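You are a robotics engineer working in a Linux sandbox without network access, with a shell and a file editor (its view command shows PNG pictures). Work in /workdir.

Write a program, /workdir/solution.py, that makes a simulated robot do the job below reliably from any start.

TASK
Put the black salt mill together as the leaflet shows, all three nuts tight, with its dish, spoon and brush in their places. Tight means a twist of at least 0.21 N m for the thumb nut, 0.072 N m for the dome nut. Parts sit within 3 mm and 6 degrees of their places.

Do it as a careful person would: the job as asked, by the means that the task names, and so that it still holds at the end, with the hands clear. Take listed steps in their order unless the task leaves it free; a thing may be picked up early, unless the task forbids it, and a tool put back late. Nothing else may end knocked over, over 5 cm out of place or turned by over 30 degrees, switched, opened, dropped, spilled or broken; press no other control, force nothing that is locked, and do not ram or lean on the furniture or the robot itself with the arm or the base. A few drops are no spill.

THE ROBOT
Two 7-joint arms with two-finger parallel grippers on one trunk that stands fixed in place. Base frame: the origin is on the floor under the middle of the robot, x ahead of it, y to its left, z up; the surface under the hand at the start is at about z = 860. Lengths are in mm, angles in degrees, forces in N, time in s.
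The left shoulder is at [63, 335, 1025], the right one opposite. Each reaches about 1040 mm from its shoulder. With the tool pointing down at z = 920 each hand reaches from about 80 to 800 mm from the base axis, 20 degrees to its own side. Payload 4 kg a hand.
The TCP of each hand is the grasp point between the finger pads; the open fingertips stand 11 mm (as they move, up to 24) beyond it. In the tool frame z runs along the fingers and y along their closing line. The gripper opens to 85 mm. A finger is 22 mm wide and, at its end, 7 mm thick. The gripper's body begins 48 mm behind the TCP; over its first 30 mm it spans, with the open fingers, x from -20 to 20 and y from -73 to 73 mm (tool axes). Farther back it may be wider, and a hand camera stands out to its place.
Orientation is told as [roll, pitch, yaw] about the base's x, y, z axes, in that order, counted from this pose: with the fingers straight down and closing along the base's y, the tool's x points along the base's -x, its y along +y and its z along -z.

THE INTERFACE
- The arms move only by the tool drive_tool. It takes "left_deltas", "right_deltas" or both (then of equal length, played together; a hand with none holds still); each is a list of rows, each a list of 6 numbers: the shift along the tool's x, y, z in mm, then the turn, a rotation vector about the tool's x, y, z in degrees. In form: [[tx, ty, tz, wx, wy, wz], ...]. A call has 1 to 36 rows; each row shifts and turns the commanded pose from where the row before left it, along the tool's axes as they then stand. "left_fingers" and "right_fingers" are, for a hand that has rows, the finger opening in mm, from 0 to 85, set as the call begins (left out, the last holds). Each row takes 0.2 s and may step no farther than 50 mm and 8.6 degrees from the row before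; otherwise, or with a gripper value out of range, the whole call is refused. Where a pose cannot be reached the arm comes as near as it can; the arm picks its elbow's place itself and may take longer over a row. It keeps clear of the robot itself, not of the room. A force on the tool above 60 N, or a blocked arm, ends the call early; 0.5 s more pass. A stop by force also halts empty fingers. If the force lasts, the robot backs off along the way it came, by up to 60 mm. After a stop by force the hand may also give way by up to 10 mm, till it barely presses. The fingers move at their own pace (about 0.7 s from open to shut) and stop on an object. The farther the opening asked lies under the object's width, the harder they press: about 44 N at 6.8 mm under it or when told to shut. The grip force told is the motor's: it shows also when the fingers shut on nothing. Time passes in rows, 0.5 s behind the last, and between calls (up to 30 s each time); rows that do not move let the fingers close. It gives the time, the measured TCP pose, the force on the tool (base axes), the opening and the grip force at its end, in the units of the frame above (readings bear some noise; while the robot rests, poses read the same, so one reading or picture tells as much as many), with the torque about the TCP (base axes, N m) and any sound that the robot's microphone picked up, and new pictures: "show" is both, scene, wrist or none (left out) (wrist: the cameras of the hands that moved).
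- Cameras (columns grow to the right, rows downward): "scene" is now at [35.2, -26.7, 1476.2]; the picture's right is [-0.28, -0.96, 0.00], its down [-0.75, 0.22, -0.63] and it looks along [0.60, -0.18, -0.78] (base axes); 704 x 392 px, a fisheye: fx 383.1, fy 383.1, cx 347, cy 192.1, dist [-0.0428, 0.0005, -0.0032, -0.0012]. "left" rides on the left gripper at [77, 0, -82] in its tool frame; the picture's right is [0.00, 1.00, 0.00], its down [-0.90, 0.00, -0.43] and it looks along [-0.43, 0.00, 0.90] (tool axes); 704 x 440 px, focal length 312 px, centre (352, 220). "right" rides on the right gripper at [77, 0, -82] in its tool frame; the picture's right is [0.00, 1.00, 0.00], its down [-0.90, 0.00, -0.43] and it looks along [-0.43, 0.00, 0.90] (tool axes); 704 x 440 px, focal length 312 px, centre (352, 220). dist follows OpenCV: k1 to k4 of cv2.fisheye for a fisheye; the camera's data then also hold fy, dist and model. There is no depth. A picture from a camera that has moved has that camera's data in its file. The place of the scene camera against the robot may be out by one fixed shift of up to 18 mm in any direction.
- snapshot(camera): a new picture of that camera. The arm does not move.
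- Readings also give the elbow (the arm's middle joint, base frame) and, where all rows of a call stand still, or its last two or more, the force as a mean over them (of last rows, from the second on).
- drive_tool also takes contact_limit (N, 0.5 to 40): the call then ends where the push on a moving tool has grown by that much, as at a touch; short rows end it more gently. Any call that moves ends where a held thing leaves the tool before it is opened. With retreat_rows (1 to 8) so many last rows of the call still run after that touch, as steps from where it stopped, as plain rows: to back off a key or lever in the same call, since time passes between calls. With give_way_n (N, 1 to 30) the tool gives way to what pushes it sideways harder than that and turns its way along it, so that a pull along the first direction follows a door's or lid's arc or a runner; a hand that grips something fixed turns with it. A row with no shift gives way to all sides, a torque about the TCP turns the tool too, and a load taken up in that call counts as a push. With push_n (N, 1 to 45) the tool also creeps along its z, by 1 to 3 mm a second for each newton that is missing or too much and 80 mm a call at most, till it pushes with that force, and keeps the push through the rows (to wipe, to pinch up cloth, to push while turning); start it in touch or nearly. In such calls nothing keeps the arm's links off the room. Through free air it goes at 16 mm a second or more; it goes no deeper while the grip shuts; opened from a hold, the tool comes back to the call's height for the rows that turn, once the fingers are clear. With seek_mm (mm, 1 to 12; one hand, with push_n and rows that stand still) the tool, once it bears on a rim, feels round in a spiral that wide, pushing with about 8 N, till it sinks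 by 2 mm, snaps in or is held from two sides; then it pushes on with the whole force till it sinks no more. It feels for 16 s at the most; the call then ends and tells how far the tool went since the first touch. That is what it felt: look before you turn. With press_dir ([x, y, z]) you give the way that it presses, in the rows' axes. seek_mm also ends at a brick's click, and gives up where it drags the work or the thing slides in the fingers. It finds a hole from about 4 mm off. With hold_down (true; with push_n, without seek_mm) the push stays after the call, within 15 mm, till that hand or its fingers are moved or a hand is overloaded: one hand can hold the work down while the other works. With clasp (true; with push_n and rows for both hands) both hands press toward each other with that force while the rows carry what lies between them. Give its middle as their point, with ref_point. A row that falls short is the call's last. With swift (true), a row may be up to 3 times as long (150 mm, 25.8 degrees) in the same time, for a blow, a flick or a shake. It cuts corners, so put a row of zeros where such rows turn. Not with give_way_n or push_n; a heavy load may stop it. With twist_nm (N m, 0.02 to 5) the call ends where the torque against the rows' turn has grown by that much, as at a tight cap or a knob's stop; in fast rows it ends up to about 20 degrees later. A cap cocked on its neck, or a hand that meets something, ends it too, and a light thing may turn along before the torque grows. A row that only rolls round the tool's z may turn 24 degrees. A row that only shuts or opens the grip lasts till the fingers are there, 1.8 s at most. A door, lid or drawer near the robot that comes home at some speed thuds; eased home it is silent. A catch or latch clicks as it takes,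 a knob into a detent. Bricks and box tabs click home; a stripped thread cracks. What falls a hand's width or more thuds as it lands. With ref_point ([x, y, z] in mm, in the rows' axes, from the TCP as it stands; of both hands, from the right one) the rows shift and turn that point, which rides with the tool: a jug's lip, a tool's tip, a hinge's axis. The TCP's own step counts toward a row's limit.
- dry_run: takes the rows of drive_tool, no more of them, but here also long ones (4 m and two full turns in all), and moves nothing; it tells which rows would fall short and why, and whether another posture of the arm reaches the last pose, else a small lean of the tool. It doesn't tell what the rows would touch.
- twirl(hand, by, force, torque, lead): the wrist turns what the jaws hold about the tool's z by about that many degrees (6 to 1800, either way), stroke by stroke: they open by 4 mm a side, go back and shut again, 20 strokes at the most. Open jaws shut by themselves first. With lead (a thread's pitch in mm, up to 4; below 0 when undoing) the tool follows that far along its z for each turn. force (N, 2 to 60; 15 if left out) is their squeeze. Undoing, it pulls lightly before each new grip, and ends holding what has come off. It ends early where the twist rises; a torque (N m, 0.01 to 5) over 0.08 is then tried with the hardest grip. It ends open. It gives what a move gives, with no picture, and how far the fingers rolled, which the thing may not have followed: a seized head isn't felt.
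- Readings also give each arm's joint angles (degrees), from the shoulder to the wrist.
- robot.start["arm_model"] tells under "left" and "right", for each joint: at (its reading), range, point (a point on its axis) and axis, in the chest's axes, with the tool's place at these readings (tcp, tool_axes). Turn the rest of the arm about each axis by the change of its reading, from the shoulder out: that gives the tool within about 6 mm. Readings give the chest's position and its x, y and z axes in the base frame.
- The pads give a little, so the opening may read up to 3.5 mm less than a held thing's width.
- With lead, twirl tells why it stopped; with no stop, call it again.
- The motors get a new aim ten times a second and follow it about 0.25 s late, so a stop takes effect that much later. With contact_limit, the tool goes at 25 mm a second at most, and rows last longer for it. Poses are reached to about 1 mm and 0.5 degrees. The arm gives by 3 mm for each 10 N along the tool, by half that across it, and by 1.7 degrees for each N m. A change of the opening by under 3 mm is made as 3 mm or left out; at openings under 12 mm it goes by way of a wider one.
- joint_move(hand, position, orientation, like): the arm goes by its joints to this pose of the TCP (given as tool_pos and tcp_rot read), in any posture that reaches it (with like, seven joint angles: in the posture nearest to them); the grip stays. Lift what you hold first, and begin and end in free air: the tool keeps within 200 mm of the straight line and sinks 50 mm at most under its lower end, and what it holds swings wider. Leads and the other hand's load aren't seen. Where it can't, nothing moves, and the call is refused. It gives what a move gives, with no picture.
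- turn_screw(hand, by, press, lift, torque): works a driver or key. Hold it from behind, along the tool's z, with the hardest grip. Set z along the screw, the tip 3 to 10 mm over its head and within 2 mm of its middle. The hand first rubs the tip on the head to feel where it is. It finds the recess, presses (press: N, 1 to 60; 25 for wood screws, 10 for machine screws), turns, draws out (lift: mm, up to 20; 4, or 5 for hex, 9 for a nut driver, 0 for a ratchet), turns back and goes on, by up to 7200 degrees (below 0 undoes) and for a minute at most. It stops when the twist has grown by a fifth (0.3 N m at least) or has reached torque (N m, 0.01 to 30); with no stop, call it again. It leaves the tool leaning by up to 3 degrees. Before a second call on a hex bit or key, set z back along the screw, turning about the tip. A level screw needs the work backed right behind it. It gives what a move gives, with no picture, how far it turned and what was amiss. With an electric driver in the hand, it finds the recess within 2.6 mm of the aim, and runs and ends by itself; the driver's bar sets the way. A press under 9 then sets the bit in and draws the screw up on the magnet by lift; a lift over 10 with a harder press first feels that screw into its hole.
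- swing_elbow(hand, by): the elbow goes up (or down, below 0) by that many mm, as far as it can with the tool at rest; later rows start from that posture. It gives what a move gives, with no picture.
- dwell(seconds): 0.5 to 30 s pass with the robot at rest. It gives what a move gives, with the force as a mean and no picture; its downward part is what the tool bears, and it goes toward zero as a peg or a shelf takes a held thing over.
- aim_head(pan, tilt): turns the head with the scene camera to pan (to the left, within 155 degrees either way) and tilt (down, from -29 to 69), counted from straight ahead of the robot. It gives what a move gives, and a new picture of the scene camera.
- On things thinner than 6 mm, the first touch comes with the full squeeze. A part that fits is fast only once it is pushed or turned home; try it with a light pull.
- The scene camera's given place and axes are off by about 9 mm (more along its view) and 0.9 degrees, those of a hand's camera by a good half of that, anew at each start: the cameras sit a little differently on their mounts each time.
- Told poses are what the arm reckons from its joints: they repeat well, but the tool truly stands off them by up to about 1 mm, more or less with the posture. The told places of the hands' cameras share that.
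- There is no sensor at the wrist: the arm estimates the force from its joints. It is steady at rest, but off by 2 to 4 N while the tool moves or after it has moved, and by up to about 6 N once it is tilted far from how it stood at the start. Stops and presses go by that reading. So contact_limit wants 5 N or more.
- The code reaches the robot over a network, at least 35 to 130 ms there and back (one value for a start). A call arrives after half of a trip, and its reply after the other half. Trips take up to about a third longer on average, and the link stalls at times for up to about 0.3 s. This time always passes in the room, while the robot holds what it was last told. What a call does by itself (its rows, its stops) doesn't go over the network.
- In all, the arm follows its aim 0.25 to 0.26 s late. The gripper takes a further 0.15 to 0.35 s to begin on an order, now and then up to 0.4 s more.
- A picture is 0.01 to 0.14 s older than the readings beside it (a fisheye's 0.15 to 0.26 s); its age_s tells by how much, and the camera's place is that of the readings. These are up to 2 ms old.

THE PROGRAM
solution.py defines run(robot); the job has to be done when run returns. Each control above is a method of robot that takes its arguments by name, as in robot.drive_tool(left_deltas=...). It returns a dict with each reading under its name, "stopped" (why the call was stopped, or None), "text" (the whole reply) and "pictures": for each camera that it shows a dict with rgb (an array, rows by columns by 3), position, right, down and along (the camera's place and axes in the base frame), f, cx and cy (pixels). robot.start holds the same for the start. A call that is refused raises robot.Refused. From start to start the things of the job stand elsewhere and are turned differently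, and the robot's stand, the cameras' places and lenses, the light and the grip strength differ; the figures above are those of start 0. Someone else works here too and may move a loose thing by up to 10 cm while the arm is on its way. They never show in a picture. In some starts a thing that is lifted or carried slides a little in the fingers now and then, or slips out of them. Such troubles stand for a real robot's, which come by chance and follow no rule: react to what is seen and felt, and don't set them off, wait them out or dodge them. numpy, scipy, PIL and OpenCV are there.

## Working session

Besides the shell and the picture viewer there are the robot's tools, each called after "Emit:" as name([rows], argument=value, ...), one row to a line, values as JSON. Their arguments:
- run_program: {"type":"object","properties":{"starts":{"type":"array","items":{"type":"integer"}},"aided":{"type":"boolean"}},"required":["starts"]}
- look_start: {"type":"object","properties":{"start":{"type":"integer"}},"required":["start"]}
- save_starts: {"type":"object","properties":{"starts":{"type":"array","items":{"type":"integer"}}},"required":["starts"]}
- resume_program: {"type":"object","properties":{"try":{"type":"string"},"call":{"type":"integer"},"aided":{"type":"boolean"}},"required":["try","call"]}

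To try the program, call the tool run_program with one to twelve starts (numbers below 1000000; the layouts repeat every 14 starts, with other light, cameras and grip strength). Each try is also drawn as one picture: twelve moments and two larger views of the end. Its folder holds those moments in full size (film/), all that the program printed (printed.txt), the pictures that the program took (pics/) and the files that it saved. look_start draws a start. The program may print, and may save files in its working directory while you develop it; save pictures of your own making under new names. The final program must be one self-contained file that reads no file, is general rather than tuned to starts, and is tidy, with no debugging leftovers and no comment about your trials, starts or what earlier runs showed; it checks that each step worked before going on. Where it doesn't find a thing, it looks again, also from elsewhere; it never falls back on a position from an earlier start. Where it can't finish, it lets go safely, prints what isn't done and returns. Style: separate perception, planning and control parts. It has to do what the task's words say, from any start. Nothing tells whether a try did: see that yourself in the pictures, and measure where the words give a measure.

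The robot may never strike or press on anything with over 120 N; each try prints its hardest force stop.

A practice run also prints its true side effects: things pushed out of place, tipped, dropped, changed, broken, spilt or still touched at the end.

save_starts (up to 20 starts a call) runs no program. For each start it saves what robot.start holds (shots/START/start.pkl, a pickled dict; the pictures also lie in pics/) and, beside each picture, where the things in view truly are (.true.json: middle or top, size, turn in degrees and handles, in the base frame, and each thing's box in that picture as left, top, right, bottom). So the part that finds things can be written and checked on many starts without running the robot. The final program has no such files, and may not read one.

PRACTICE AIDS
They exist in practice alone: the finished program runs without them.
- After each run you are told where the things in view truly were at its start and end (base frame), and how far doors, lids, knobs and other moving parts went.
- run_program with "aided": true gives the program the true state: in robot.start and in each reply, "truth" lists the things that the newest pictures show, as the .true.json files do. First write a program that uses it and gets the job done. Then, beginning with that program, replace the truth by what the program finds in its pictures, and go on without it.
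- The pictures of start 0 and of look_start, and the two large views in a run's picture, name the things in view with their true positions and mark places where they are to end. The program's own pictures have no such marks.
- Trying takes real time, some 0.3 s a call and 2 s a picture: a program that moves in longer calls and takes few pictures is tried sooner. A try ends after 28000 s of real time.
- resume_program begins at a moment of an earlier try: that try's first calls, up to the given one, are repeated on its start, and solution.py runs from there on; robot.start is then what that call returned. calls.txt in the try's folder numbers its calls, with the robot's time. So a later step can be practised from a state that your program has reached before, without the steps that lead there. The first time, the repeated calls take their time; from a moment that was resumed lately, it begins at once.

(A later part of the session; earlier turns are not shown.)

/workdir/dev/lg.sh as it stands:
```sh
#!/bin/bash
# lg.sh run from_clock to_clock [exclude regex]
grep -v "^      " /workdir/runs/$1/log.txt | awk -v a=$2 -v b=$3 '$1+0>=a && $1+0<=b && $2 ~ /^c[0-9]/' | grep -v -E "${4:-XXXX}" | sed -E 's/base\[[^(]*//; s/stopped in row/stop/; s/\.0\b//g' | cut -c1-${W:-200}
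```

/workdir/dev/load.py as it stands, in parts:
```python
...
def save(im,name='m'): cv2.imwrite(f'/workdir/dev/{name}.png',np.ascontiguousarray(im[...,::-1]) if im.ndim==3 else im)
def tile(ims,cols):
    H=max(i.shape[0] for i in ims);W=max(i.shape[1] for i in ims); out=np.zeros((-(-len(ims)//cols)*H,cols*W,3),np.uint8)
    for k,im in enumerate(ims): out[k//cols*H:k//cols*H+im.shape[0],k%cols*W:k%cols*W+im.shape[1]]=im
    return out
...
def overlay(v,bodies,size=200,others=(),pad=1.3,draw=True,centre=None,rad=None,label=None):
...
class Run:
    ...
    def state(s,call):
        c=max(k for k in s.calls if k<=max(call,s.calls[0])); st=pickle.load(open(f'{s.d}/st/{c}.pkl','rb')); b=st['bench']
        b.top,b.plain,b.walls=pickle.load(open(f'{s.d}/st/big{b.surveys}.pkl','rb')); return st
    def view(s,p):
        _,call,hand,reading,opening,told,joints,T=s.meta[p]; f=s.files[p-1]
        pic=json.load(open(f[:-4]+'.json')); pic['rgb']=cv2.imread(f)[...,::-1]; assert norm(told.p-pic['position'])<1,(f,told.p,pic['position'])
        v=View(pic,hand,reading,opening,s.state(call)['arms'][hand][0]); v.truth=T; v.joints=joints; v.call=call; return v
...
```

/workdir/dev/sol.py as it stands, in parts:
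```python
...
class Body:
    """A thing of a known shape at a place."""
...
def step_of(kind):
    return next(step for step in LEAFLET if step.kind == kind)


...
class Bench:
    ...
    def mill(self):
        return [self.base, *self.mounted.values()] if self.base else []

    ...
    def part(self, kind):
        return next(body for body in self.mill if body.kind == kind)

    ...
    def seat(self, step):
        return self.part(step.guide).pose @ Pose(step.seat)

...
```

Emit:
run_program(starts=[26,17,18,20,23], aided=true)

```text
start 26: the program ran to its end; ended at 2810 s after 1441 calls; force stops 0; side effects: none; picture: runs/019_start26/film.png
truly, at the start (base frame, mm): mill base middle [564.0, 83.0, 908.0], turned 174.0 degrees; small glass dish middle [436.0, 476.0, 890.0], turned -3.0 degrees; wooden pillar middle [559.0, 189.0, 871.0], turned -176.0 degrees; wooden pillar middle [481.0, 364.0, 904.0], turned -153.0 degrees; wooden bridge middle [687.0, 371.0, 884.0], turned -83.0 degrees; burr ring middle [766.0, -219.0, 888.0], turned 146.0 degrees; burr shaft middle [730.0, -308.0, 913.0], turned -85.0 degrees; glass hopper middle [457.0, -146.0, 891.0], turned -150.0 degrees; hopper cover middle [537.0, -287.0, 886.0], turned -4.0 degrees; spacer ring middle [670.0, -192.0, 883.0], turned 113.0 degrees; iron crank middle [630.0, -154.0, 892.0], turned -5.0 degrees; wooden grip middle [528.0, -204.0, 894.0], turned 93.0 degrees; salt spoon middle [599.0, 447.0, 917.0], turned -83.0 degrees; burr brush middle [607.0, 382.0, 913.0], turned -83.0 degrees; thumb nut middle [436.0, 250.0, 872.0], turned -110.0 degrees; thumb nut middle [423.0, 355.0, 872.0], turned 18.0 degrees
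truly, at the end (base frame, mm): mill base middle [564.0, 83.0, 908.0], turned 173.0 degrees; small glass dish middle [565.0, 92.0, 892.0], turned -130.0 degrees; wooden pillar middle [497.0, 100.0, 900.0], turned 29.0 degrees; wooden pillar middle [633.0, 84.0, 900.0], turned -178.0 degrees; wooden bridge middle [566.0, 93.0, 932.0], turned -7.0 degrees; burr ring middle [565.0, 93.0, 937.0], turned 109.0 degrees; burr shaft middle [565.0, 94.0, 978.0], turned 80.0 degrees; glass hopper middle [566.0, 94.0, 961.0], turned -67.0 degrees; hopper cover middle [565.0, 94.0, 985.0], turned 16.0 degrees; spacer ring middle [565.0, 93.0, 999.0], turned 93.0 degrees; wooden grip middle [509.0, 99.0, 1031.0], turned -60.0 degrees; salt spoon middle [603.0, 33.0, 927.0], turned 164.0 degrees; burr brush middle [514.0, 43.0, 923.0], turned -23.0 degrees; thumb nut middle [497.0, 100.0, 945.0], turned 84.0 degrees; thumb nut middle [632.0, 84.0, 945.0], turned -162.0 degrees; dome nut middle [565.0, 94.0, 1025.0], turned 68.0 degrees
Trying again: the dish slipped out of the fingers.
Trying again: the hopper slipped out of the fingers.
Trying again: the spoon slipped out of the fingers.
Trying again: the mill did not show under the hand.
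The mill is put together.

start 17: the program ran to its end; ended at 2307 s after 1148 calls; force stops 0; side effects: none; picture: runs/019_start17/film.png
truly, at the start (base frame, mm): mill base middle [672.0, -4.0, 908.0], turned -93.0 degrees; small glass dish middle [616.0, 153.0, 895.0], turned 175.0 degrees; wooden pillar middle [531.0, 412.0, 871.0], turned -174.0 degrees; wooden pillar middle [732.0, 112.0, 878.0], turned -177.0 degrees; wooden bridge middle [742.0, 310.0, 884.0], turned -99.0 degrees; burr ring middle [748.0, -181.0, 888.0], turned -101.0 degrees; burr shaft middle [734.0, -351.0, 913.0], turned -95.0 degrees; glass hopper middle [528.0, -372.0, 901.0], turned -165.0 degrees; hopper cover middle [715.0, -266.0, 886.0], turned 39.0 degrees; spacer ring middle [510.0, -193.0, 883.0], turned 140.0 degrees; iron crank middle [603.0, -256.0, 892.0], turned -96.0 degrees; wooden grip middle [613.0, -386.0, 894.0], turned 23.0 degrees; salt spoon middle [661.0, 341.0, 917.0], turned -87.0 degrees; burr brush middle [665.0, 276.0, 913.0], turned -87.0 degrees; thumb nut middle [571.0, 410.0, 867.0], turned -45.0 degrees; thumb nut middle [633.0, 227.0, 885.0], turned 80.0 degrees
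truly, at the end (base frame, mm): mill base middle [637.0, -25.0, 908.0], turned -89.0 degrees; small glass dish middle [629.0, -26.0, 892.0], turned 179.0 degrees; wooden pillar middle [629.0, -94.0, 900.0], turned 101.0 degrees; wooden pillar middle [627.0, 43.0, 900.0], turned 65.0 degrees; wooden bridge middle [628.0, -25.0, 932.0], turned 90.0 degrees; burr ring middle [629.0, -25.0, 937.0], turned -45.0 degrees; glass hopper middle [629.0, -25.0, 961.0], turned -101.0 degrees; hopper cover middle [629.0, -25.0, 985.0], turned 178.0 degrees; spacer ring middle [630.0, -26.0, 999.0], turned -142.0 degrees; iron crank middle [630.0, -53.0, 1019.0], turned -88.0 degrees; wooden grip middle [631.0, -83.0, 1031.0], turned 75.0 degrees; salt spoon middle [681.0, 20.0, 927.0], turned -90.0 degrees; burr brush middle [682.0, -70.0, 923.0], turned -162.0 degrees; thumb nut middle [628.0, -94.0, 945.0], turned -172.0 degrees; thumb nut middle [627.0, 42.0, 945.0], turned 111.0 degrees; dome nut middle [629.0, -25.0, 1025.0], turned 41.0 degrees
The mill is put together.

start 18: the program ran to its end; ended at 2325 s after 1241 calls; force stops 0; side effects: none; picture: runs/019_start18/film.png
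truly, at the start (base frame, mm): mill base middle [534.0, 91.0, 908.0], turned -92.0 degrees; small glass dish middle [544.0, 277.0, 895.0], turned -166.0 degrees; wooden pillar middle [545.0, 464.0, 904.0], turned 33.0 degrees; wooden pillar middle [454.0, 331.0, 904.0], turned 81.0 degrees; wooden bridge middle [680.0, 402.0, 884.0], turned -83.0 degrees; burr ring middle [757.0, -169.0, 888.0], turned -32.0 degrees; burr shaft middle [720.0, -296.0, 913.0], turned -91.0 degrees; glass hopper middle [678.0, -127.0, 901.0], turned -133.0 degrees; hopper cover middle [562.0, -312.0, 886.0], turned -116.0 degrees; spacer ring middle [608.0, -210.0, 883.0], turned 57.0 degrees; iron crank middle [458.0, -278.0, 884.0], turned 55.0 degrees; wooden grip middle [491.0, -139.0, 894.0], turned 66.0 degrees; salt spoon middle [592.0, 477.0, 917.0], turned -83.0 degrees; burr brush middle [600.0, 413.0, 913.0], turned -83.0 degrees; thumb nut middle [583.0, 365.0, 885.0], turned -85.0 degrees; thumb nut middle [492.0, 451.0, 885.0], turned 174.0 degrees
truly, at the end (base frame, mm): mill base middle [534.0, 91.0, 908.0], turned -92.0 degrees; small glass dish middle [525.0, 90.0, 892.0], turned 170.0 degrees; wooden pillar middle [522.0, 23.0, 900.0], turned -56.0 degrees; wooden pillar middle [527.0, 158.0, 900.0], turned 19.0 degrees; wooden bridge middle [525.0, 90.0, 932.0], turned -93.0 degrees; burr ring middle [525.0, 90.0, 937.0], turned 22.0 degrees; burr shaft middle [526.0, 90.0, 978.0], turned 173.0 degrees; glass hopper middle [526.0, 90.0, 961.0], turned -2.0 degrees; hopper cover middle [525.0, 90.0, 985.0], turned 21.0 degrees; spacer ring middle [525.0, 90.0, 999.0], turned 164.0 degrees; iron crank middle [525.0, 62.0, 1019.0], turned -92.0 degrees; wooden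 grip middle [523.0, 33.0, 1031.0], turned -1.0 degrees; salt spoon middle [581.0, 134.0, 927.0], turned -92.0 degrees; burr brush middle [577.0, 44.0, 923.0], turned 153.0 degrees; thumb nut middle [527.0, 159.0, 945.0], turned 112.0 degrees; thumb nut middle [522.0, 23.0, 945.0], turned 54.0 degrees
The pillar slid in the fingers.
Trying again: the bridge slipped out of the fingers.
Trying again: the burr ring slipped out of the fingers.
The hopper slid in the fingers.
Trying again: the crank slipped out of the fingers.
Trying again: the crank slipped out of the fingers.
Trying again: the spoon slipped out of the fingers.
The mill is put together.

start 20: the program ran to its end; ended at 2790 s after 1704 calls; force stops 0; side effects: none; picture: runs/019_start20/film.png
truly, at the start (base frame, mm): mill base middle [554.0, -103.0, 908.0], turned -99.0 degrees; small glass dish middle [448.0, 259.0, 896.0], turned -21.0 degrees; wooden pillar middle [554.0, 243.0, 904.0], turned 155.0 degrees; wooden pillar middle [456.0, 168.0, 904.0], turned 75.0 degrees; wooden bridge middle [687.0, 126.0, 884.0], turned 93.0 degrees; burr ring middle [721.0, -364.0, 888.0], turned -61.0 degrees; burr shaft middle [645.0, -189.0, 870.0], turned -179.0 degrees; glass hopper middle [476.0, -486.0, 901.0], turned 82.0 degrees; hopper cover middle [747.0, -447.0, 886.0], turned -64.0 degrees; spacer ring middle [578.0, -434.0, 883.0], turned 127.0 degrees; iron crank middle [591.0, -320.0, 892.0], turned 63.0 degrees; wooden grip middle [610.0, -478.0, 894.0], turned 86.0 degrees; salt spoon middle [620.0, 301.0, 917.0], turned -95.0 degrees; burr brush middle [615.0, 236.0, 913.0], turned -95.0 degrees; thumb nut middle [494.0, 344.0, 885.0], turned 9.0 degrees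; thumb nut middle [701.0, 291.0, 885.0], turned 155.0 degrees
truly, at the end (base frame, mm): mill base middle [554.0, -103.0, 908.0], turned -99.0 degrees; small glass dish middle [546.0, -101.0, 892.0], turned -98.0 degrees; wooden pillar middle [533.0, -169.0, 900.0], turned 122.0 degrees; wooden pillar middle [557.0, -34.0, 900.0], turned 126.0 degrees; wooden bridge middle [545.0, -101.0, 932.0], turned 81.0 degrees; burr ring middle [545.0, -100.0, 937.0], turned -154.0 degrees; glass hopper middle [544.0, -100.0, 961.0], turned 91.0 degrees; hopper cover middle [545.0, -100.0, 985.0], turned 3.0 degrees; iron crank middle [573.0, -101.0, 1018.0], turned 0.0 degrees; wooden grip middle [603.0, -101.0, 1027.0], turned 166.0 degrees; salt spoon middle [620.0, 301.0, 917.0], turned -95.0 degrees; burr brush middle [615.0, 236.0, 913.0], turned -95.0 degrees; thumb nut middle [534.0, -168.0, 945.0], turned -109.0 degrees; thumb nut middle [556.0, -34.0, 945.0], turned -174.0 degrees; dome nut middle [609.0, -385.0, 888.0], turned 80.0 degrees; mill burr board middle [600.0, -401.0, 869.0], turned -86.0 degrees
Trying again: the thumb nut is no longer where it was.
Trying again: the grip did not sit in its place.
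Trying again: the grip is not to be seen.
Trying again: the grip is not to be seen.
Trying again: the grip is not to be seen.
Trying again: the grip is not to be seen.
Trying again: the grip is not to be seen.
Trying again: the right hand finds no way there.
Trying again: the grip is not to be seen.
Giving up: too many tries.
Not done: grip, dome nut, spoon, brush.

start 23: the program ran to its end; ended at 2129 s after 1037 calls; force stops 0; side effects: none; picture: runs/019_start23/film.png
truly, at the start (base frame, mm): mill base middle [548.0, -48.0, 908.0], turned -22.0 degrees; small glass dish middle [436.0, 128.0, 895.0], turned -118.0 degrees; wooden pillar middle [500.0, 357.0, 904.0], turned -56.0 degrees; wooden pillar middle [424.0, 201.0, 904.0], turned 112.0 degrees; wooden bridge middle [600.0, 187.0, 884.0], turned -148.0 degrees; burr ring middle [546.0, -455.0, 888.0], turned -100.0 degrees; burr shaft middle [666.0, -405.0, 913.0], turned -84.0 degrees; glass hopper middle [576.0, -268.0, 901.0], turned -84.0 degrees; hopper cover middle [595.0, -352.0, 886.0], turned -84.0 degrees; spacer ring middle [419.0, -292.0, 883.0], turned 36.0 degrees; iron crank middle [511.0, -335.0, 892.0], turned -92.0 degrees; wooden grip middle [604.0, -452.0, 894.0], turned 16.0 degrees; salt spoon middle [547.0, 341.0, 917.0], turned -82.0 degrees; burr brush middle [557.0, 276.0, 913.0], turned -82.0 degrees; thumb nut middle [372.0, 262.0, 873.0], turned -78.0 degrees; thumb nut middle [484.0, 297.0, 885.0], turned -111.0 degrees
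truly, at the end (base frame, mm): mill base middle [548.0, -48.0, 908.0], turned -22.0 degrees; small glass dish middle [544.0, -56.0, 892.0], turned -12.0 degrees; wooden pillar middle [481.0, -31.0, 900.0], turned 164.0 degrees; wooden bridge middle [545.0, -56.0, 932.0], turned 158.0 degrees; burr ring middle [545.0, -56.0, 937.0], turned -35.0 degrees; burr shaft middle [545.0, -56.0, 978.0], turned 63.0 degrees; glass hopper middle [546.0, -57.0, 961.0], turned -103.0 degrees; hopper cover middle [545.0, -57.0, 985.0], turned -7.0 degrees; spacer ring middle [545.0, -57.0, 999.0], turned 102.0 degrees; iron crank middle [570.0, -67.0, 1019.0], turned -22.0 degrees; wooden grip middle [598.0, -78.0, 1031.0], turned 111.0 degrees; salt spoon middle [523.0, 11.0, 927.0], turned -22.0 degrees; burr brush middle [607.0, -22.0, 923.0], turned -112.0 degrees; thumb nut middle [608.0, -81.0, 945.0], turned 120.0 degrees; thumb nut middle [481.0, -31.0, 945.0], turned -121.0 degrees; dome nut middle [545.0, -56.0, 1025.0], turned 1.0 degrees
The mill is put together.
```

```bash
cd /workdir; grep -n -E "MISHAP|DONE|UNSEATED" runs/019_start20/log.txt | cut -c1-170
```

```text
50:281 c203 p48 DONE dish[546.3 -101.1 892.8] t0 s0.32 (true d[-0 0 -1.0] t0)
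67:341 c246 p58 DONE pillar[557.7 -33.4 901.5] t0 s0.46 (true d[-1.0 -1.0 -2.0] t0)
84:407 c292 p68 DONE pillar[533.3 -168.7 901.5] t0 s0.44 (true d[1.0 -0 -2.0] t0)
101:473 c335 p78 DONE bridge[545.3 -101.2 933.5] t0 y80.7 s0.55 (true d[-0 0 -2.0] t0 y81.0)
129:794 c408 p91 DONE thumb nut[556.6 -32.9 946.5] t0 s0.56 (true d[-1.0 -1.0 -2.0] t0)
135:830 c433 p96 MISHAP the thumb nut is no longer where it was
163:1184 c530 p113 DONE thumb nut[534.2 -167.1 946.5] t0 s0.45 (true d[-0 -1.0 -2.0] t0)
180:1240 c573 p123 DONE burr ring[546.1 -100.4 937.5] t0 s0.63 (true d[-0 -1.0 -1.0] t0)
197:1294 c616 p133 DONE shaft[546.6 -100.8 979.7] t0 y175.5 s0.47 (true d[-1.0 -1.0 -2.0] t0 y175.0)
214:1354 c659 p143 DONE hopper[546.6 -100.9 962.5] t0 s0.28 (true d[-1.0 -1.0 -2.0] t0)
231:1416 c702 p153 DONE cover[546.9 -100.4 987.0] t0 s0.41 (true d[0 -2.0 -2.0] t0)
248:1476 c745 p163 DONE spacer[546.8 -100.7 1000.4] t0 s0.55 (true d[0 -1.0 -1.0] t0)
266:1554 c789 p173 DONE crank[573.3 -102.3 1018.8] t4 y-2.6 s0.53 (true d[1.0 -1.0 -2.0] t4 y-2.0)
286:1636 c845 p186 UNSEATED grip[604.7 -99.9 1028.7] t2 s0.00 (true d[-2.0 -1.0 -2.0] t5)
287:1636 c845 p186 MISHAP the grip did not sit in its place
312:1846 c1007 p225 MISHAP the grip is not to be seen
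333:2006 c1125 p253 MISHAP the grip is not to be seen
354:2164 c1243 p281 MISHAP the grip is not to be seen
375:2324 c1361 p309 MISHAP the grip is not to be seen
398:2501 c1491 p340 MISHAP the grip is not to be seen
406:2572 c1543 p352 MISHAP the right hand finds no way there
432:2780 c1701 p390 MISHAP the grip is not to be seen
```

```bash
cd /workdir && grep -n -E "MISHAP|DONE|UNSEATED" runs/019_start26/log.txt | cut -c1-170
```

```text
50:295 c219 p51 MISHAP the dish slipped out of the fingers
68:370 c278 p65 DONE dish[564.9 91.1 893.2] t0 s0.40 (true d[0 1.0 -1.0] t0)
85:428 c321 p75 DONE pillar[631.8 83.2 901.8] t0 s0.51 (true d[0 -0 -2.0] t0)
102:486 c364 p85 DONE pillar[496.9 98.3 902.0] t0 s0.46 (true d[0 1.0 -2.0] t0)
120:566 c408 p95 DONE bridge[565.1 91.4 933.9] t0 y174.3 s0.28 (true d[1.0 2.0 -2.0] t0 y-7.0)
156:917 c510 p115 DONE thumb nut[632.0 82.2 946.8] t0 s0.42 (true d[-0 2.0 -2.0] t0)
192:1257 c612 p135 DONE thumb nut[496.4 97.3 947.0] t0 s0.39 (true d[1.0 2.0 -2.0] t0)
209:1322 c658 p145 DONE burr ring[565.4 93.6 937.9] t0 s0.56 (true d[1.0 -2.0 -1.0] t0)
226:1379 c701 p155 DONE shaft[565.7 94.0 980.0] t0 y-136.0 s0.47 (true d[0 -2.0 -2.0] t0 y-43.0)
244:1455 c761 p168 MISHAP the hopper slipped out of the fingers
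271:1576 c853 p189 DONE hopper[566.5 92.8 962.9] t0 s0.29 (true d[-1.0 -1.0 -2.0] t0)
289:1647 c900 p199 DONE cover[565.0 94.4 987.4] t0 s0.32 (true d[-0 -1.0 -2.0] t0)
307:1724 c944 p209 DONE spacer[565.0 95.0 1000.8] t0 s0.44 (true d[1.0 -2.0 -2.0] t0)
327:1802 c990 p219 DONE crank[588.0 110.3 1019.8] t3 y32.8 s0.52 (true d[1.0 -1.0 -3.0] t4 y33.0)
344:1867 c1036 p229 DONE grip[614.1 125.4 1029.7] t4 s0.54 (true d[-0 1.0 -3.0] t4)
372:2202 c1118 p242 DONE dome nut[566.3 91.8 1026.5] t0 s0.36
386:2304 c1167 p253 MISHAP the spoon slipped out of the fingers
421:2555 c1297 p282 MISHAP the mill did not show under the hand
439:2651 c1345 p292 DONE spoon[602.6 34.5 928.9] t0 y163.9 s0.48 (true d[0 -2.0 -2.0] t0 y164.0)
456:2720 c1391 p302 DONE brush[513.3 41.9 925.4] t0 s0.43 (true d[1.0 1.0 -2.0] t0)
465:2781 c1422 p309 DONE grip[508.0 98.3 1033.4] t1 s0.54 (true d[1.0 1.0 -2.0] t0)
468:2792 c1430 p311 DONE spoon[603.1 32.3 928.9] t0 y164.9 s0.53 (true d[-0 1.0 -2.0] t0 y164.0)
471:2802 c1438 p313 DONE brush[513.3 41.8 925.4] t0 s0.40 (true d[1.0 1.0 -2.0] t0)
```

```bash
cd /workdir && W=230 dev/lg.sh 019_start20 1540 1850; echo; W=230 dev/lg.sh 019_start20 2500 2580
```

```text
1540 c778 p171   seek 0.08 [-1.4 -1.7 0.08] | off[0 0 0] F[0.9 0.2 4.6] w18 
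1554 c789 p173   mill 0.49 [-0.38 0.31 -0]
1554 c789 p173   over 0.53 [-0.11 0 -1.1] 3.5 [0 0.01 -0.17]
1554 c789 p173 DONE crank[573.3 -102.3 1018.8] t4 y-2.6 s0.53 (true d[1 -1 -2] t4 y-2)
1571 c801 p176   recognise grip[609.9 -477.3 896] t0 s0.97 (true d[0 -1 -2] t0)
1571 c801 p176 LOCATE grip grip[609.9 -477.4 895.9] t0 s1.00 (true d[0 -1 -2] t0) grip[609.9 -477.3 896] t0 s0.97 (true d[0 -1 -2] t0)
1571 c802 p176 PLAN grip right w23.4 g2.8 | [610 -476 920] l5 w[66 -5 -66] o16 c0.3 | [604 -103 1054] l2 w[91 -1 -25] o16 c0.2 ->tilt4
1575 c806 p177   pre [0.16 0.02 -0] 0.76 0.97
1577 c808 p178   pre [0.18 0.15 -0] 0.73 0.97
1582 c811 p178   gripped 23.5 23.4 | off[0.19 0.24 -0.04] F[-0.9 -1.4 1] w23.5 
1582 c812 p179   taken hold-plan[0.29 0.05 -0.24] [-0.16 -0.13 -0.01]
1590 c817 p180   slide 0.36 0.36 0.01 False
1590 c817 p180   mill 0.52 [0.35 0.2 -0]
1590 c817 p180   hover (true d[-0 -2 -2] t0 y-99) | off[-0.24 -0.14 -0.53] F[0 -1.5 -1.5] w23.5 
1592 c819 p181   slide 0.38 0.39 0.1 False
1592 c819 p181   mill 0.53 [-0.06 -0.3 -0]
1592 c819 p181   hover (true d[-0 -1 -2] t0 y-99) | off[0.2 -0.02 -0.03] F[-0.9 -0.6 -0.2] w23.5 
1595 c821 p181   down 10.4 [-0.04 0.52 10.4] | off[-0.02 0.31 0] F[-0.6 -1 -0.2] w23.5 stop 10 (right han
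1606 c822 p181   seek -6.1 [2.7 3.7 -6.1] | off[0 0 0] F[0.3 -1.8 2.3] w23.5 stop 3 (right hand
1620 c833 p183   mill 0.44 [0.05 0.41 0]
1620 c833 p183   over 0.63 [2.2 3.1 -4.4] 11.7 [-0.04 0.02 -0.17]
1636 c845 p186   mill 0.48 [-0.08 -0.11 -0]
1636 c845 p186   over 0.21 [1.9 0.25 -1.4] 7.4 [-0.01 0.02 -0.25]
1636 c845 p186 UNSEATED grip[604.7 -99.9 1028.7] t2 s0.00 (true d[-2 -1 -2] t5)
1636 c845 p186 MISHAP the grip did not sit in its place
1654 c861 p190 SEARCH [604.7 -99.9 1028.7] grip[504.5 -39.3 870.5] t91 s0.52 (true d[98 -62 157] t5)
1672 c873 p193   recognise grip[529.1 -53.1 950] t81 s0.25 (true d[74 -48 77] t5)
1672 c873 p193 LOCATE grip grip[504.5 -39.3 870.5] t91 s0.52 (true d[98 -62 157] t5)
1689 c889 p197 SEARCH [504.5 -39.3 870.5]
1799 c991 p221 SURVEY 860.7 [grip] 
1846 c1007 p225 SEARCH [545.4 -100.6 877.6]
1846 c1007 p225 MISHAP the grip is not to be seen

2501 c1491 p340   recognise grip[557.5 -56.7 950.7] t96 s0.21 (true d[45 -44 76] t5)
2501 c1491 p340 LOCATE grip grip[552 -62.4 895] t19 s0.62 (true d[51 -39 132] t5)
2501 c1491 p340 MISHAP the grip is not to be seen
2520 c1507 p344 SEARCH [552 -62.4 895] grip[588 -190.3 860.8] t61 s0.50 (true d[15 89 166] t5)
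2537 c1519 p347   recognise grip[565.2 -178 956.2] t47 s0.20 (true d[38 77 71] t5)
2537 c1519 p347 LOCATE grip grip[588 -190.3 860.8] t61 s0.50 (true d[15 89 166] t5)
2554 c1535 p351 SEARCH [588 -190.3 860.8] grip[548.9 -59.4 892.7] t131 s0.67 (true d[54 -42 134] t5)
2561 c1539 p352 NO ROUTE right False [557.2 -54.8 1062.4] [41 37.9 42.7 61.3 -36.2 92.4 -75.8]
2572 c1543 p352   relaxed right [-25.9 12.9 11.3 76.4 -2.6 90.7 46.6] | off[0 0 0] F[1.1 -1.5 -0.7] w85.3 
2572 c1543 p352 NO ROUTE right False [557.2 -54.8 1062.4] [-25.9 12.9 11.3 76.4 -2.6 90.7 46.6]
2572 c1543 p352 MISHAP the right hand finds no way there
```

```bash
cd /workdir && W=250 dev/lg.sh 019_start26 2270 2655; cat dev/load.py
```

```text
2294 c1158 p251   pre [-0.16 -0.1 -0] 0.46 0.72
2296 c1160 p252   pre [-0.02 -0.26 -0] 0.49 0.72
2301 c1163 p252   gripped 4 4.3 | off[0.15 0.01 -0.04] F[0.3 -1.6 1.7] w4 
2301 c1164 p253   taken hold-plan[0.18 -0.33 -0.19] [0.38 -0.18 0]
2304 c1167 p253 MISHAP the spoon slipped out of the fingers
2321 c1183 p257 SEARCH [598.2 445.9 997.8] spoon[545.8 434.4 884.3] t90 y-68 s0.84 (true d[1 1 -0] t90 y-68)
2340 c1195 p260   recognise spoon[545.6 434.6 884.6] t90 y-67.9 s0.81 (true d[1 0 -1] t90 y-68)
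2340 c1195 p260 LOCATE spoon spoon[545.8 434.4 884.3] t90 y-68 s0.84 (true d[1 1 -0] t90 y-68) spoon[545.6 434.6 884.6] t90 y-67.9 s0.81 (true d[1 0 -1] t90 y-68)
2340 c1196 p260 PLAN spoon left w11.4 g13.7 | [543 433 907] l30 w[10 7 12] o16 c3.9 | [591 467 922] l-60 w[84 -54 101] o16 c7 ->tilt0
2351 c1200 p261   pre [-0.46 -0.18 0] 0.62 0.81
2354 c1202 p262   pre [-0.55 -0.25 0] 0.64 0.81
2358 c1205 p262   gripped 12 11.4 | off[-0.06 0.1 -0.04] F[-2.3 -0.9 1.3] w12 
2358 c1206 p263   taken hold-plan[-0.02 -0.2 -0.37] [-0.36 1.1 0.63]
2368 c1211 p264   slide 0.64 0.64 0.01 False
2374 c1213 p264   down 13.9 [0.05 -0 13.9] | off[0.17 0.2 0] F[-2.1 -0.7 3.4] w12 stop 7 (left hand)
2391 c1214 p264   seek 10.2 [-2.2 0.9 10.2] | off[0 0 0] F[-2 -0.3 6.3] w11.6 
2392 c1215 p264   down 10.5 [-2.1 1.3 10.5] | off[0.1 0.4 0] F[1.3 1 1.1] w11.6 stop 4 (left hand)
2409 c1216 p264   seek 6.6 [-2.7 4.4 6.6] | off[0 0 0] F[-2.2 -0.3 5.8] w12 
2411 c1217 p264   down 6.6 [-2.2 4.3 6.6] | off[0.5 -0.1 0] F[-0.1 -2.1 3] w12 stop 4 (left hand)
2428 c1218 p264   seek 0.8 [-5 8.7 0.8] | off[0 0 0] F[-2.9 -0.6 6] w12 
2428 c1218 p264   set down [-5 8.7 0.8] | off[0 0 0] F[-2.9 -0.6 6] w12 
2447 c1233 p267   recognise spoon[608.1 477.7 864.9] t89 y-80.5 s0.00 (true d[22 31 12] t107 y-175)
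2447 c1233 p267 LOCATE spoon spoon[593.5 454.4 918.4] t0 y43.4 s0.00 (true d[37 55 -41] t107 y-175)
2464 c1249 p271 SEARCH [593.5 454.4 918.4] spoon[628.9 508.8 877.2] t107 y-174.5 s0.83 (true d[1 0 -0] t107 y-175)
2482 c1261 p274   recognise spoon[628.8 508.7 877.1] t107 y-174.6 s0.77 (true d[1 0 -0] t107 y-175)
2482 c1261 p274 LOCATE spoon spoon[628.9 508.8 877.2] t107 y-174.5 s0.83 (true d[1 0 -0] t107 y-175) spoon[628.8 508.7 877.1] t107 y-174.6 s0.77 (true d[1 0 -0] t107 y-175)
2482 c1262 p274 PLAN spoon left w11.4 g7.6 | [628 514 893] l-37 w[88 -33 91] o16 c3.7 | [593 19 930] l70 w[102 62 63] o16 c41.6 ->tilt0
2498 c1266 p275   pre [-0.02 -0.01 -0] 0.69 0.77
2501 c1268 p276   pre [0.19 -0.32 -0] 0.63 0.77
2506 c1271 p276   gripped 11.6 11.4 | off[-0.04 -0.11 0.37] F[-1.6 -1.4 -0.4] w11.6 
2506 c1272 p277   taken hold-plan[0.62 -0.23 -0.9] [0 0.13 0]
2520 c1278 p278   slide 0.69 0.69 0.02 False
2520 c1278 p278   mill 0.35 [-1.2 -2.5 -0]
2520 c1278 p278   hover (true d[2 3 -2] t0 y173) | off[-0.11 -0.22 -0.61] F[-2.9 -0.4 -0.9] w11.6 
2524 c1280 p279   slide 0.67 0.68 0 False
2524 c1280 p279   mill 0.23 [0.55 -0.1 -0]
2532 c1284 p280   slide 0.71 0.71 0.04 False
2538 c1286 p280   set down [-0.07 -0.1 -1.6] | off[-0.07 -0.1 3.4] F[-2.3 -0.7 6.2] w11.6 
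2555 c1297 p282   mill 0.38 [1.4 2.5 -0]
2555 c1297 p282 MISHAP the mill did not show under the hand
2570 c1309 p285   recognise spoon[501.2 278.6 884.6] t90 y-49.8 s0.76 (true d[1 1 -1] t90 y-50)
2570 c1309 p285 LOCATE spoon spoon[504 282.2 901.8] t70 y-51.4 s0.00 (true d[-2 -2 -18] t90 y-50) spoon[501.2 278.6 884.6] t90 y-49.8 s0.76 (true d[1 1 -1] t90 y-50)
2584 c1313 p285 PLAN spoon right w11.4 g13.7 | [499 276 907] l30 w[37 -9 -12] o16 c2 | [600 10 932] l-60 w[18 57 -128] o16 c13.3 ->tilt0
2595 c1318 p286   pre [-0.3 2.2 0] 0.64 0.76
2597 c1320 p287   pre [-0.09 1.8 0] 0.62 0.76
2602 c1323 p287   gripped 12 11.4 | off[0 0.14 -0.31] F[-1.1 -2 2.4] w12 
2602 c1324 p288   taken hold-plan[0.45 0.05 -0.52] [-0.09 -0.4 0.16]
2611 c1329 p289   slide 0.57 0.59 0.14 False
2611 c1329 p289   mill 0.32 [-0.38 1.6 -0.01]
2611 c1329 p289   hover (true d[1 -1 -2] t0 y173) | off[0.29 0 0.1] F[-0.8 -2.3 2.3] w12 
2614 c1331 p290   slide 0.57 0.57 0.08 False
2614 c1331 p290   mill 0.28 [0 1.8 -0]
2614 c1331 p290   hover (true d[1 -3 -2] t0 y173) | off[0.28 0.01 0.4] F[-0.7 -2.7 3.4] w12 
2618 c1333 p290   down 17.5 [-0.29 -0.12 17.5] | off[0.05 -0.16 0] F[-1.4 -3.7 -0.1] w12 stop 5 (right hand
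2636 c1334 p290   seek -2.2 [-0.39 -3.5 -2.2] | off[0 0 0] F[-2 -0.5 7.5] w12 
2651 c1345 p292   mill 0.33 [0.3 -0.87 -0]
2651 c1345 p292   over 0.55 [0.22 -0.62 0.58] 1.1 [-0.27 0.03 -1]
2651 c1345 p292 DONE spoon[602.6 34.5 928.9] t0 y163.9 s0.48 (true d[0 -2 -2] t0 y164)
import sys,glob,json,pickle,os,time
sys.path.insert(0,'/workdir/dev')
from sol import *
np.set_printoptions(precision=2,suppress=True,linewidth=170)
NOM=Pose((76.9,0,-81.4),turn(-25.47*Y)@turn(90*Z))
def pic_view(f,lenses,opening=85):
    p=json.load(open(f[:-4]+'.json')); p['rgb']=cv2.imread(f)[...,::-1]
    h='left' if 'left' in os.path.basename(f) else 'right'
    v=View(p,h,told_pose(p)@NOM.inverse(),opening,lenses[h]); v.name=os.path.basename(f)[:-4]; return v
def run_views(run,n=22):
    """all wrist pictures of a run, calibrated on the first n"""
    lenses={h:Lens(NOM) for h in SIDE}
    fs=[f for f in sorted(glob.glob(f'/workdir/runs/{run}/pics/*.png'),key=lambda f:int(os.path.basename(f).split('_')[0])) if '000_' not in f and 'scene' not in f]
    V=[pic_view(f,lenses) for f in fs]
    c=f'/workdir/dev/cache/{run}.pkl'; os.makedirs('/workdir/dev/cache',exist_ok=True)
    if not os.path.exists(c):
        m=match_features(V[:n]); e=calibrate(V[:n],m)
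        pickle.dump(({h:(l.offset.p,l.offset.R,l.zoom) for h,l in lenses.items()},[(v.pose.p,v.pose.R) for v in V[:n]],m,e),open(c,'wb'))
    L,P,m,e=pickle.load(open(c,'rb'))
    for h in L: lenses[h].offset=Pose(*L[h][:2]); lenses[h].zoom=L[h][2]
    for v in V: v.correct(); v.__dict__.pop('beside_hand',None)
    for v,p in zip(V,P): v.pose=Pose(*p)
    return V,m,lenses,e
SURVEYS={s:f'006_start{s}' for s in (0,1,2,3,5,6,7,8,9,10,11,12)}; SURVEYS[13]='005_start13'; SURVEYS[4]='008_start4'
def survey_views(s): return run_views(SURVEYS[s],26 if s==13 else 22)
def save(im,name='m'): cv2.imwrite(f'/workdir/dev/{name}.png',np.ascontiguousarray(im[...,::-1]) if im.ndim==3 else im)
def tile(ims,cols):
    H=max(i.shape[0] for i in ims);W=max(i.shape[1] for i in ims); out=np.zeros((-(-len(ims)//cols)*H,cols*W,3),np.uint8)
    for k,im in enumerate(ims): out[k//cols*H:k//cols*H+im.shape[0],k%cols*W:k%cols*W+im.shape[1]]=im
    return out
NAMES={'mill base':'base','small glass dish':'dish','wooden pillar':'pillar','wooden bridge':'bridge','burr ring':'burr ring','burr shaft':'shaft','glass hopper':'hopper','hopper cover':'cover','spacer ring':'spacer','iron crank':'crank','wooden grip':'grip','salt spoon':'spoon','burr brush':'brush','thumb nut':'thumb nut','dome nut':'dome nut'}
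def truth(s,every=False):
    d={}
    def add(t):
        if not any(k[0]==t['name'] and norm(np.array(k[1])-t['centre'])<6 for k in d): d[(t['name'],tuple(t['centre']))]=t
    if s in SURVEYS and s!=4:
        for r in pickle.load(open(f'/workdir/runs/{SURVEYS[s]}/data.pkl','rb')):
            for t in r['st']['truth']: add(t)
    for q in os.listdir('/workdir/shots'):
        if int(q)%14==s%14:
            for f in glob.glob(f'/workdir/shots/{q}/pics/*.true.json'):
                for t in json.load(open(f))['things']: add(t)
    return [t for t in d.values() if every or t["name"] in NAMES]
def true_body(t):
    k=NAMES[t['name']]; R=turn(t['yaw']*Z)@turn(t['tilt']*X)
    p=np.array(t['centre'])-R@SHAPES[k].middle
    if t['tilt']==0: p[2]=t['foot_top_z'][0]
    return Body(k,Pose(p,R))
def overlay(v,bodies,size=200,others=(),pad=1.3,draw=True,centre=None,rad=None,label=None):
    c=v.project(bodies[0].middle if centre is None else centre); r=pad*(rad or bodies[0].shape.radius)*v.focal/v.pose.local(bodies[0].middle if centre is None else centre)[2]; s=size/2/r
    im=cv2.warpAffine(v.rgb,np.array([[s,0,size/2-s*c[0]],[0,s,size/2-s*c[1]]]),(size,size),flags=cv2.INTER_CUBIC)
    if draw:
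        t=Trace(bodies,v,others,bodies[0].middle,1)
        for q in (t.pixels-c)*s+size/2: cv2.circle(im,(int(q[0]*8),int(q[1]*8)),5,(0,255,255),-1,cv2.LINE_AA,3)
    im=np.ascontiguousarray(im[::-1,::-1])
    if label: cv2.putText(im,label,(2,11),0,.38,(0,0,0),3); cv2.putText(im,label,(2,11),0,.38,(255,255,255),1)
    return im
def best_views(V,b,n=8):
    vs=[v for v in V if v.shows(b.middle[None])[0]]
    return sorted(vs,key=lambda v:norm(v.pose.p-b.middle))[:n]
def ground(s):
    z,B=pickle.load(open('/workdir/dev/cache/slabs.pkl','rb'))[s]; return Ground(z,[Body(k,Pose(p,R)) for k,p,R in B])
START=pickle.load(open('/workdir/shots/0/start.pkl','rb')); REACH=[Reach(START,h) for h in SIDE]
def bench(s): return pickle.load(open(f'/workdir/dev/cache/bench{s}.pkl','rb'))
def tell(p):
    if not p: return 'NONE'
    r=REACH[p.hand=='right']
    f=lambda s:f"{s.tool.p.round().astype(int).tolist()} l{angle_between(s.tool.z,-Z)*np.sign(s.tool.x[2]):.0f} w{r.wrist(s.tool).round().astype(int).tolist()} o{s.opening-p.grasp.width:.0f} c{s.cost:.1f}"
    return f"{p.hand[0]} w{p.grasp.width} g{p.grasp.cost:.1f} | {f(p.pick)} | {f(p.place)} ->tilt{angle_between(p.target.z,Z):.0f}"
class Run:
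    def __init__(s,name):
        s.d=f'/workdir/runs/{name}'; s.meta={m[0]:m for m in pickle.load(open(s.d+'/st/views.pkl','rb'))}
        s.calls=sorted(int(f[:-4]) for f in os.listdir(s.d+'/st') if f[0].isdigit()); s.log=open(s.d+'/log.txt').read().split('\n')
        s.files=[f for f in sorted(glob.glob(s.d+'/pics/*.png'),key=lambda f:int(os.path.basename(f).split('_')[0])) if '000_' not in os.path.basename(f)[:4]]
    def state(s,call):
        c=max(k for k in s.calls if k<=max(call,s.calls[0])); st=pickle.load(open(f'{s.d}/st/{c}.pkl','rb')); b=st['bench']
        b.top,b.plain,b.walls=pickle.load(open(f'{s.d}/st/big{b.surveys}.pkl','rb')); return st
    def view(s,p):
        _,call,hand,reading,opening,told,joints,T=s.meta[p]; f=s.files[p-1]
        pic=json.load(open(f[:-4]+'.json')); pic['rgb']=cv2.imread(f)[...,::-1]; assert norm(told.p-pic['position'])<1,(f,told.p,pic['position'])
        v=View(pic,hand,reading,opening,s.state(call)['arms'][hand][0]); v.truth=T; v.joints=joints; v.call=call; return v
    def lines(s,tag): return [(int(l.split()[1][1:]),int(l.split()[2][1:]),l) for l in s.log if len(l.split())>3 and l.split()[3]==tag]
def topmap(B,centre,rad=200,px=500,extra=()):
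    """x up, y left"""
    im=np.full((px,px,3),255,np.uint8); s=px/2/rad
    def put(P,c):
        q=np.rint(px/2-s*(P[:,:2]-np.array(centre)[:2])).astype(int); q=q[((q>=0)&(q<px)).all(1)]; im[q[:,0],q[:,1]]=c
    put(B.walls[B.walls[:,2]<B.table+10],(255,0,0)); put(B.walls[(B.walls[:,2]>B.table+100)&(B.walls[:,2]<B.table+105)],(255,150,150))
    for b in B.boards: put(b.pose(b.shape.edges[:,:3]),(0,150,0))
    for b in B.mill+B.loose:
        put(b.cloud,(0,0,0)); q=np.rint(px/2-s*(b.middle[:2]-np.array(centre)[:2])).astype(int); cv2.putText(im,b.kind,(int(q[1])+8,int(q[0])-8),0,.35,(0,0,255),1)
    for P in extra: put(P,(255,0,255))
    return im
def surveyed(name,k=0):
    """Run, bench after its k-th survey, and the calibrated views"""
    r=Run(name); c,p,_=r.lines('SURVEY')[k]; B=r.state(c)['bench']; V=[r.view(q) for q in range(p-23,p+1)]
    for v in V: v.lens=next(w.lens for w in V if w.hand==v.hand)
    f=f'/workdir/dev/cache/sv_{name}_{k}.pkl'
    if not os.path.exists(f): calibrate(V,match_features(V)); pickle.dump([(v.pose,v.tool,v.focal) for v in V],open(f,'wb'))
    for v,x in zip(V,pickle.load(open(f,'rb'))): v.pose,v.tool,v.focal=x; v.__dict__.pop('beside_hand',None)
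    return r,B,V
```

```bash
cd /workdir/dev && export OMP_NUM_THREADS=1 OPENBLAS_NUM_THREADS=1 && cat > t30.py <<'E'
from load import *
r=Run('019_start20'); B=r.state(819)['bench']
st=step_of('grip'); seat=B.seat(st); g=Body('grip',seat)
ims=[]
for p in (173,181,182,183,184,185,186,188):
    v=r.view(p)
    ims.append(overlay(v,[g,B.part('crank')],330,others=B.mill[:-1],rad=45,centre=seat((-15,0,0)),label=str(p)))
    print(p,[(t['name'],t['centre'],t['tilt'],t['yaw']) for t in v.truth if t['name'] in('wooden grip','iron crank')])
save(tile(ims,4)); print(g.middle)
E
python3 t30.py
```

```text
173 [('iron crank', [574.0, -103.0, 1017.0], 4, -2.0), ('wooden grip', [610.0, -478.0, 894.0], 0, 86.0)]
181 [('iron crank', [574.0, -103.0, 1017.0], 4, -2.0), ('wooden grip', [604.0, -104.0, 1052.0], 3, 164.0)]
182 [('iron crank', [573.0, -101.0, 1018.0], 5, 0.0), ('wooden grip', [603.0, -101.0, 1027.0], 5, 165.0)]
183 [('iron crank', [573.0, -101.0, 1018.0], 5, 0.0), ('wooden grip', [603.0, -101.0, 1027.0], 5, 165.0)]
184 [('iron crank', [573.0, -101.0, 1018.0], 5, 0.0), ('wooden grip', [603.0, -101.0, 1027.0], 5, 165.0)]
185 [('iron crank', [573.0, -101.0, 1018.0], 5, 0.0), ('wooden grip', [603.0, -101.0, 1027.0], 5, 165.0)]
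186 [('iron crank', [573.0, -101.0, 1018.0], 5, 0.0), ('wooden grip', [603.0, -101.0, 1027.0], 5, 165.0)]
188 [('iron crank', [573.0, -101.0, 1018.0], 5, 0.0), ('wooden grip', [603.0, -101.0, 1027.0], 5, 165.0)]
[ 603.97 -103.75 1029.14]
```

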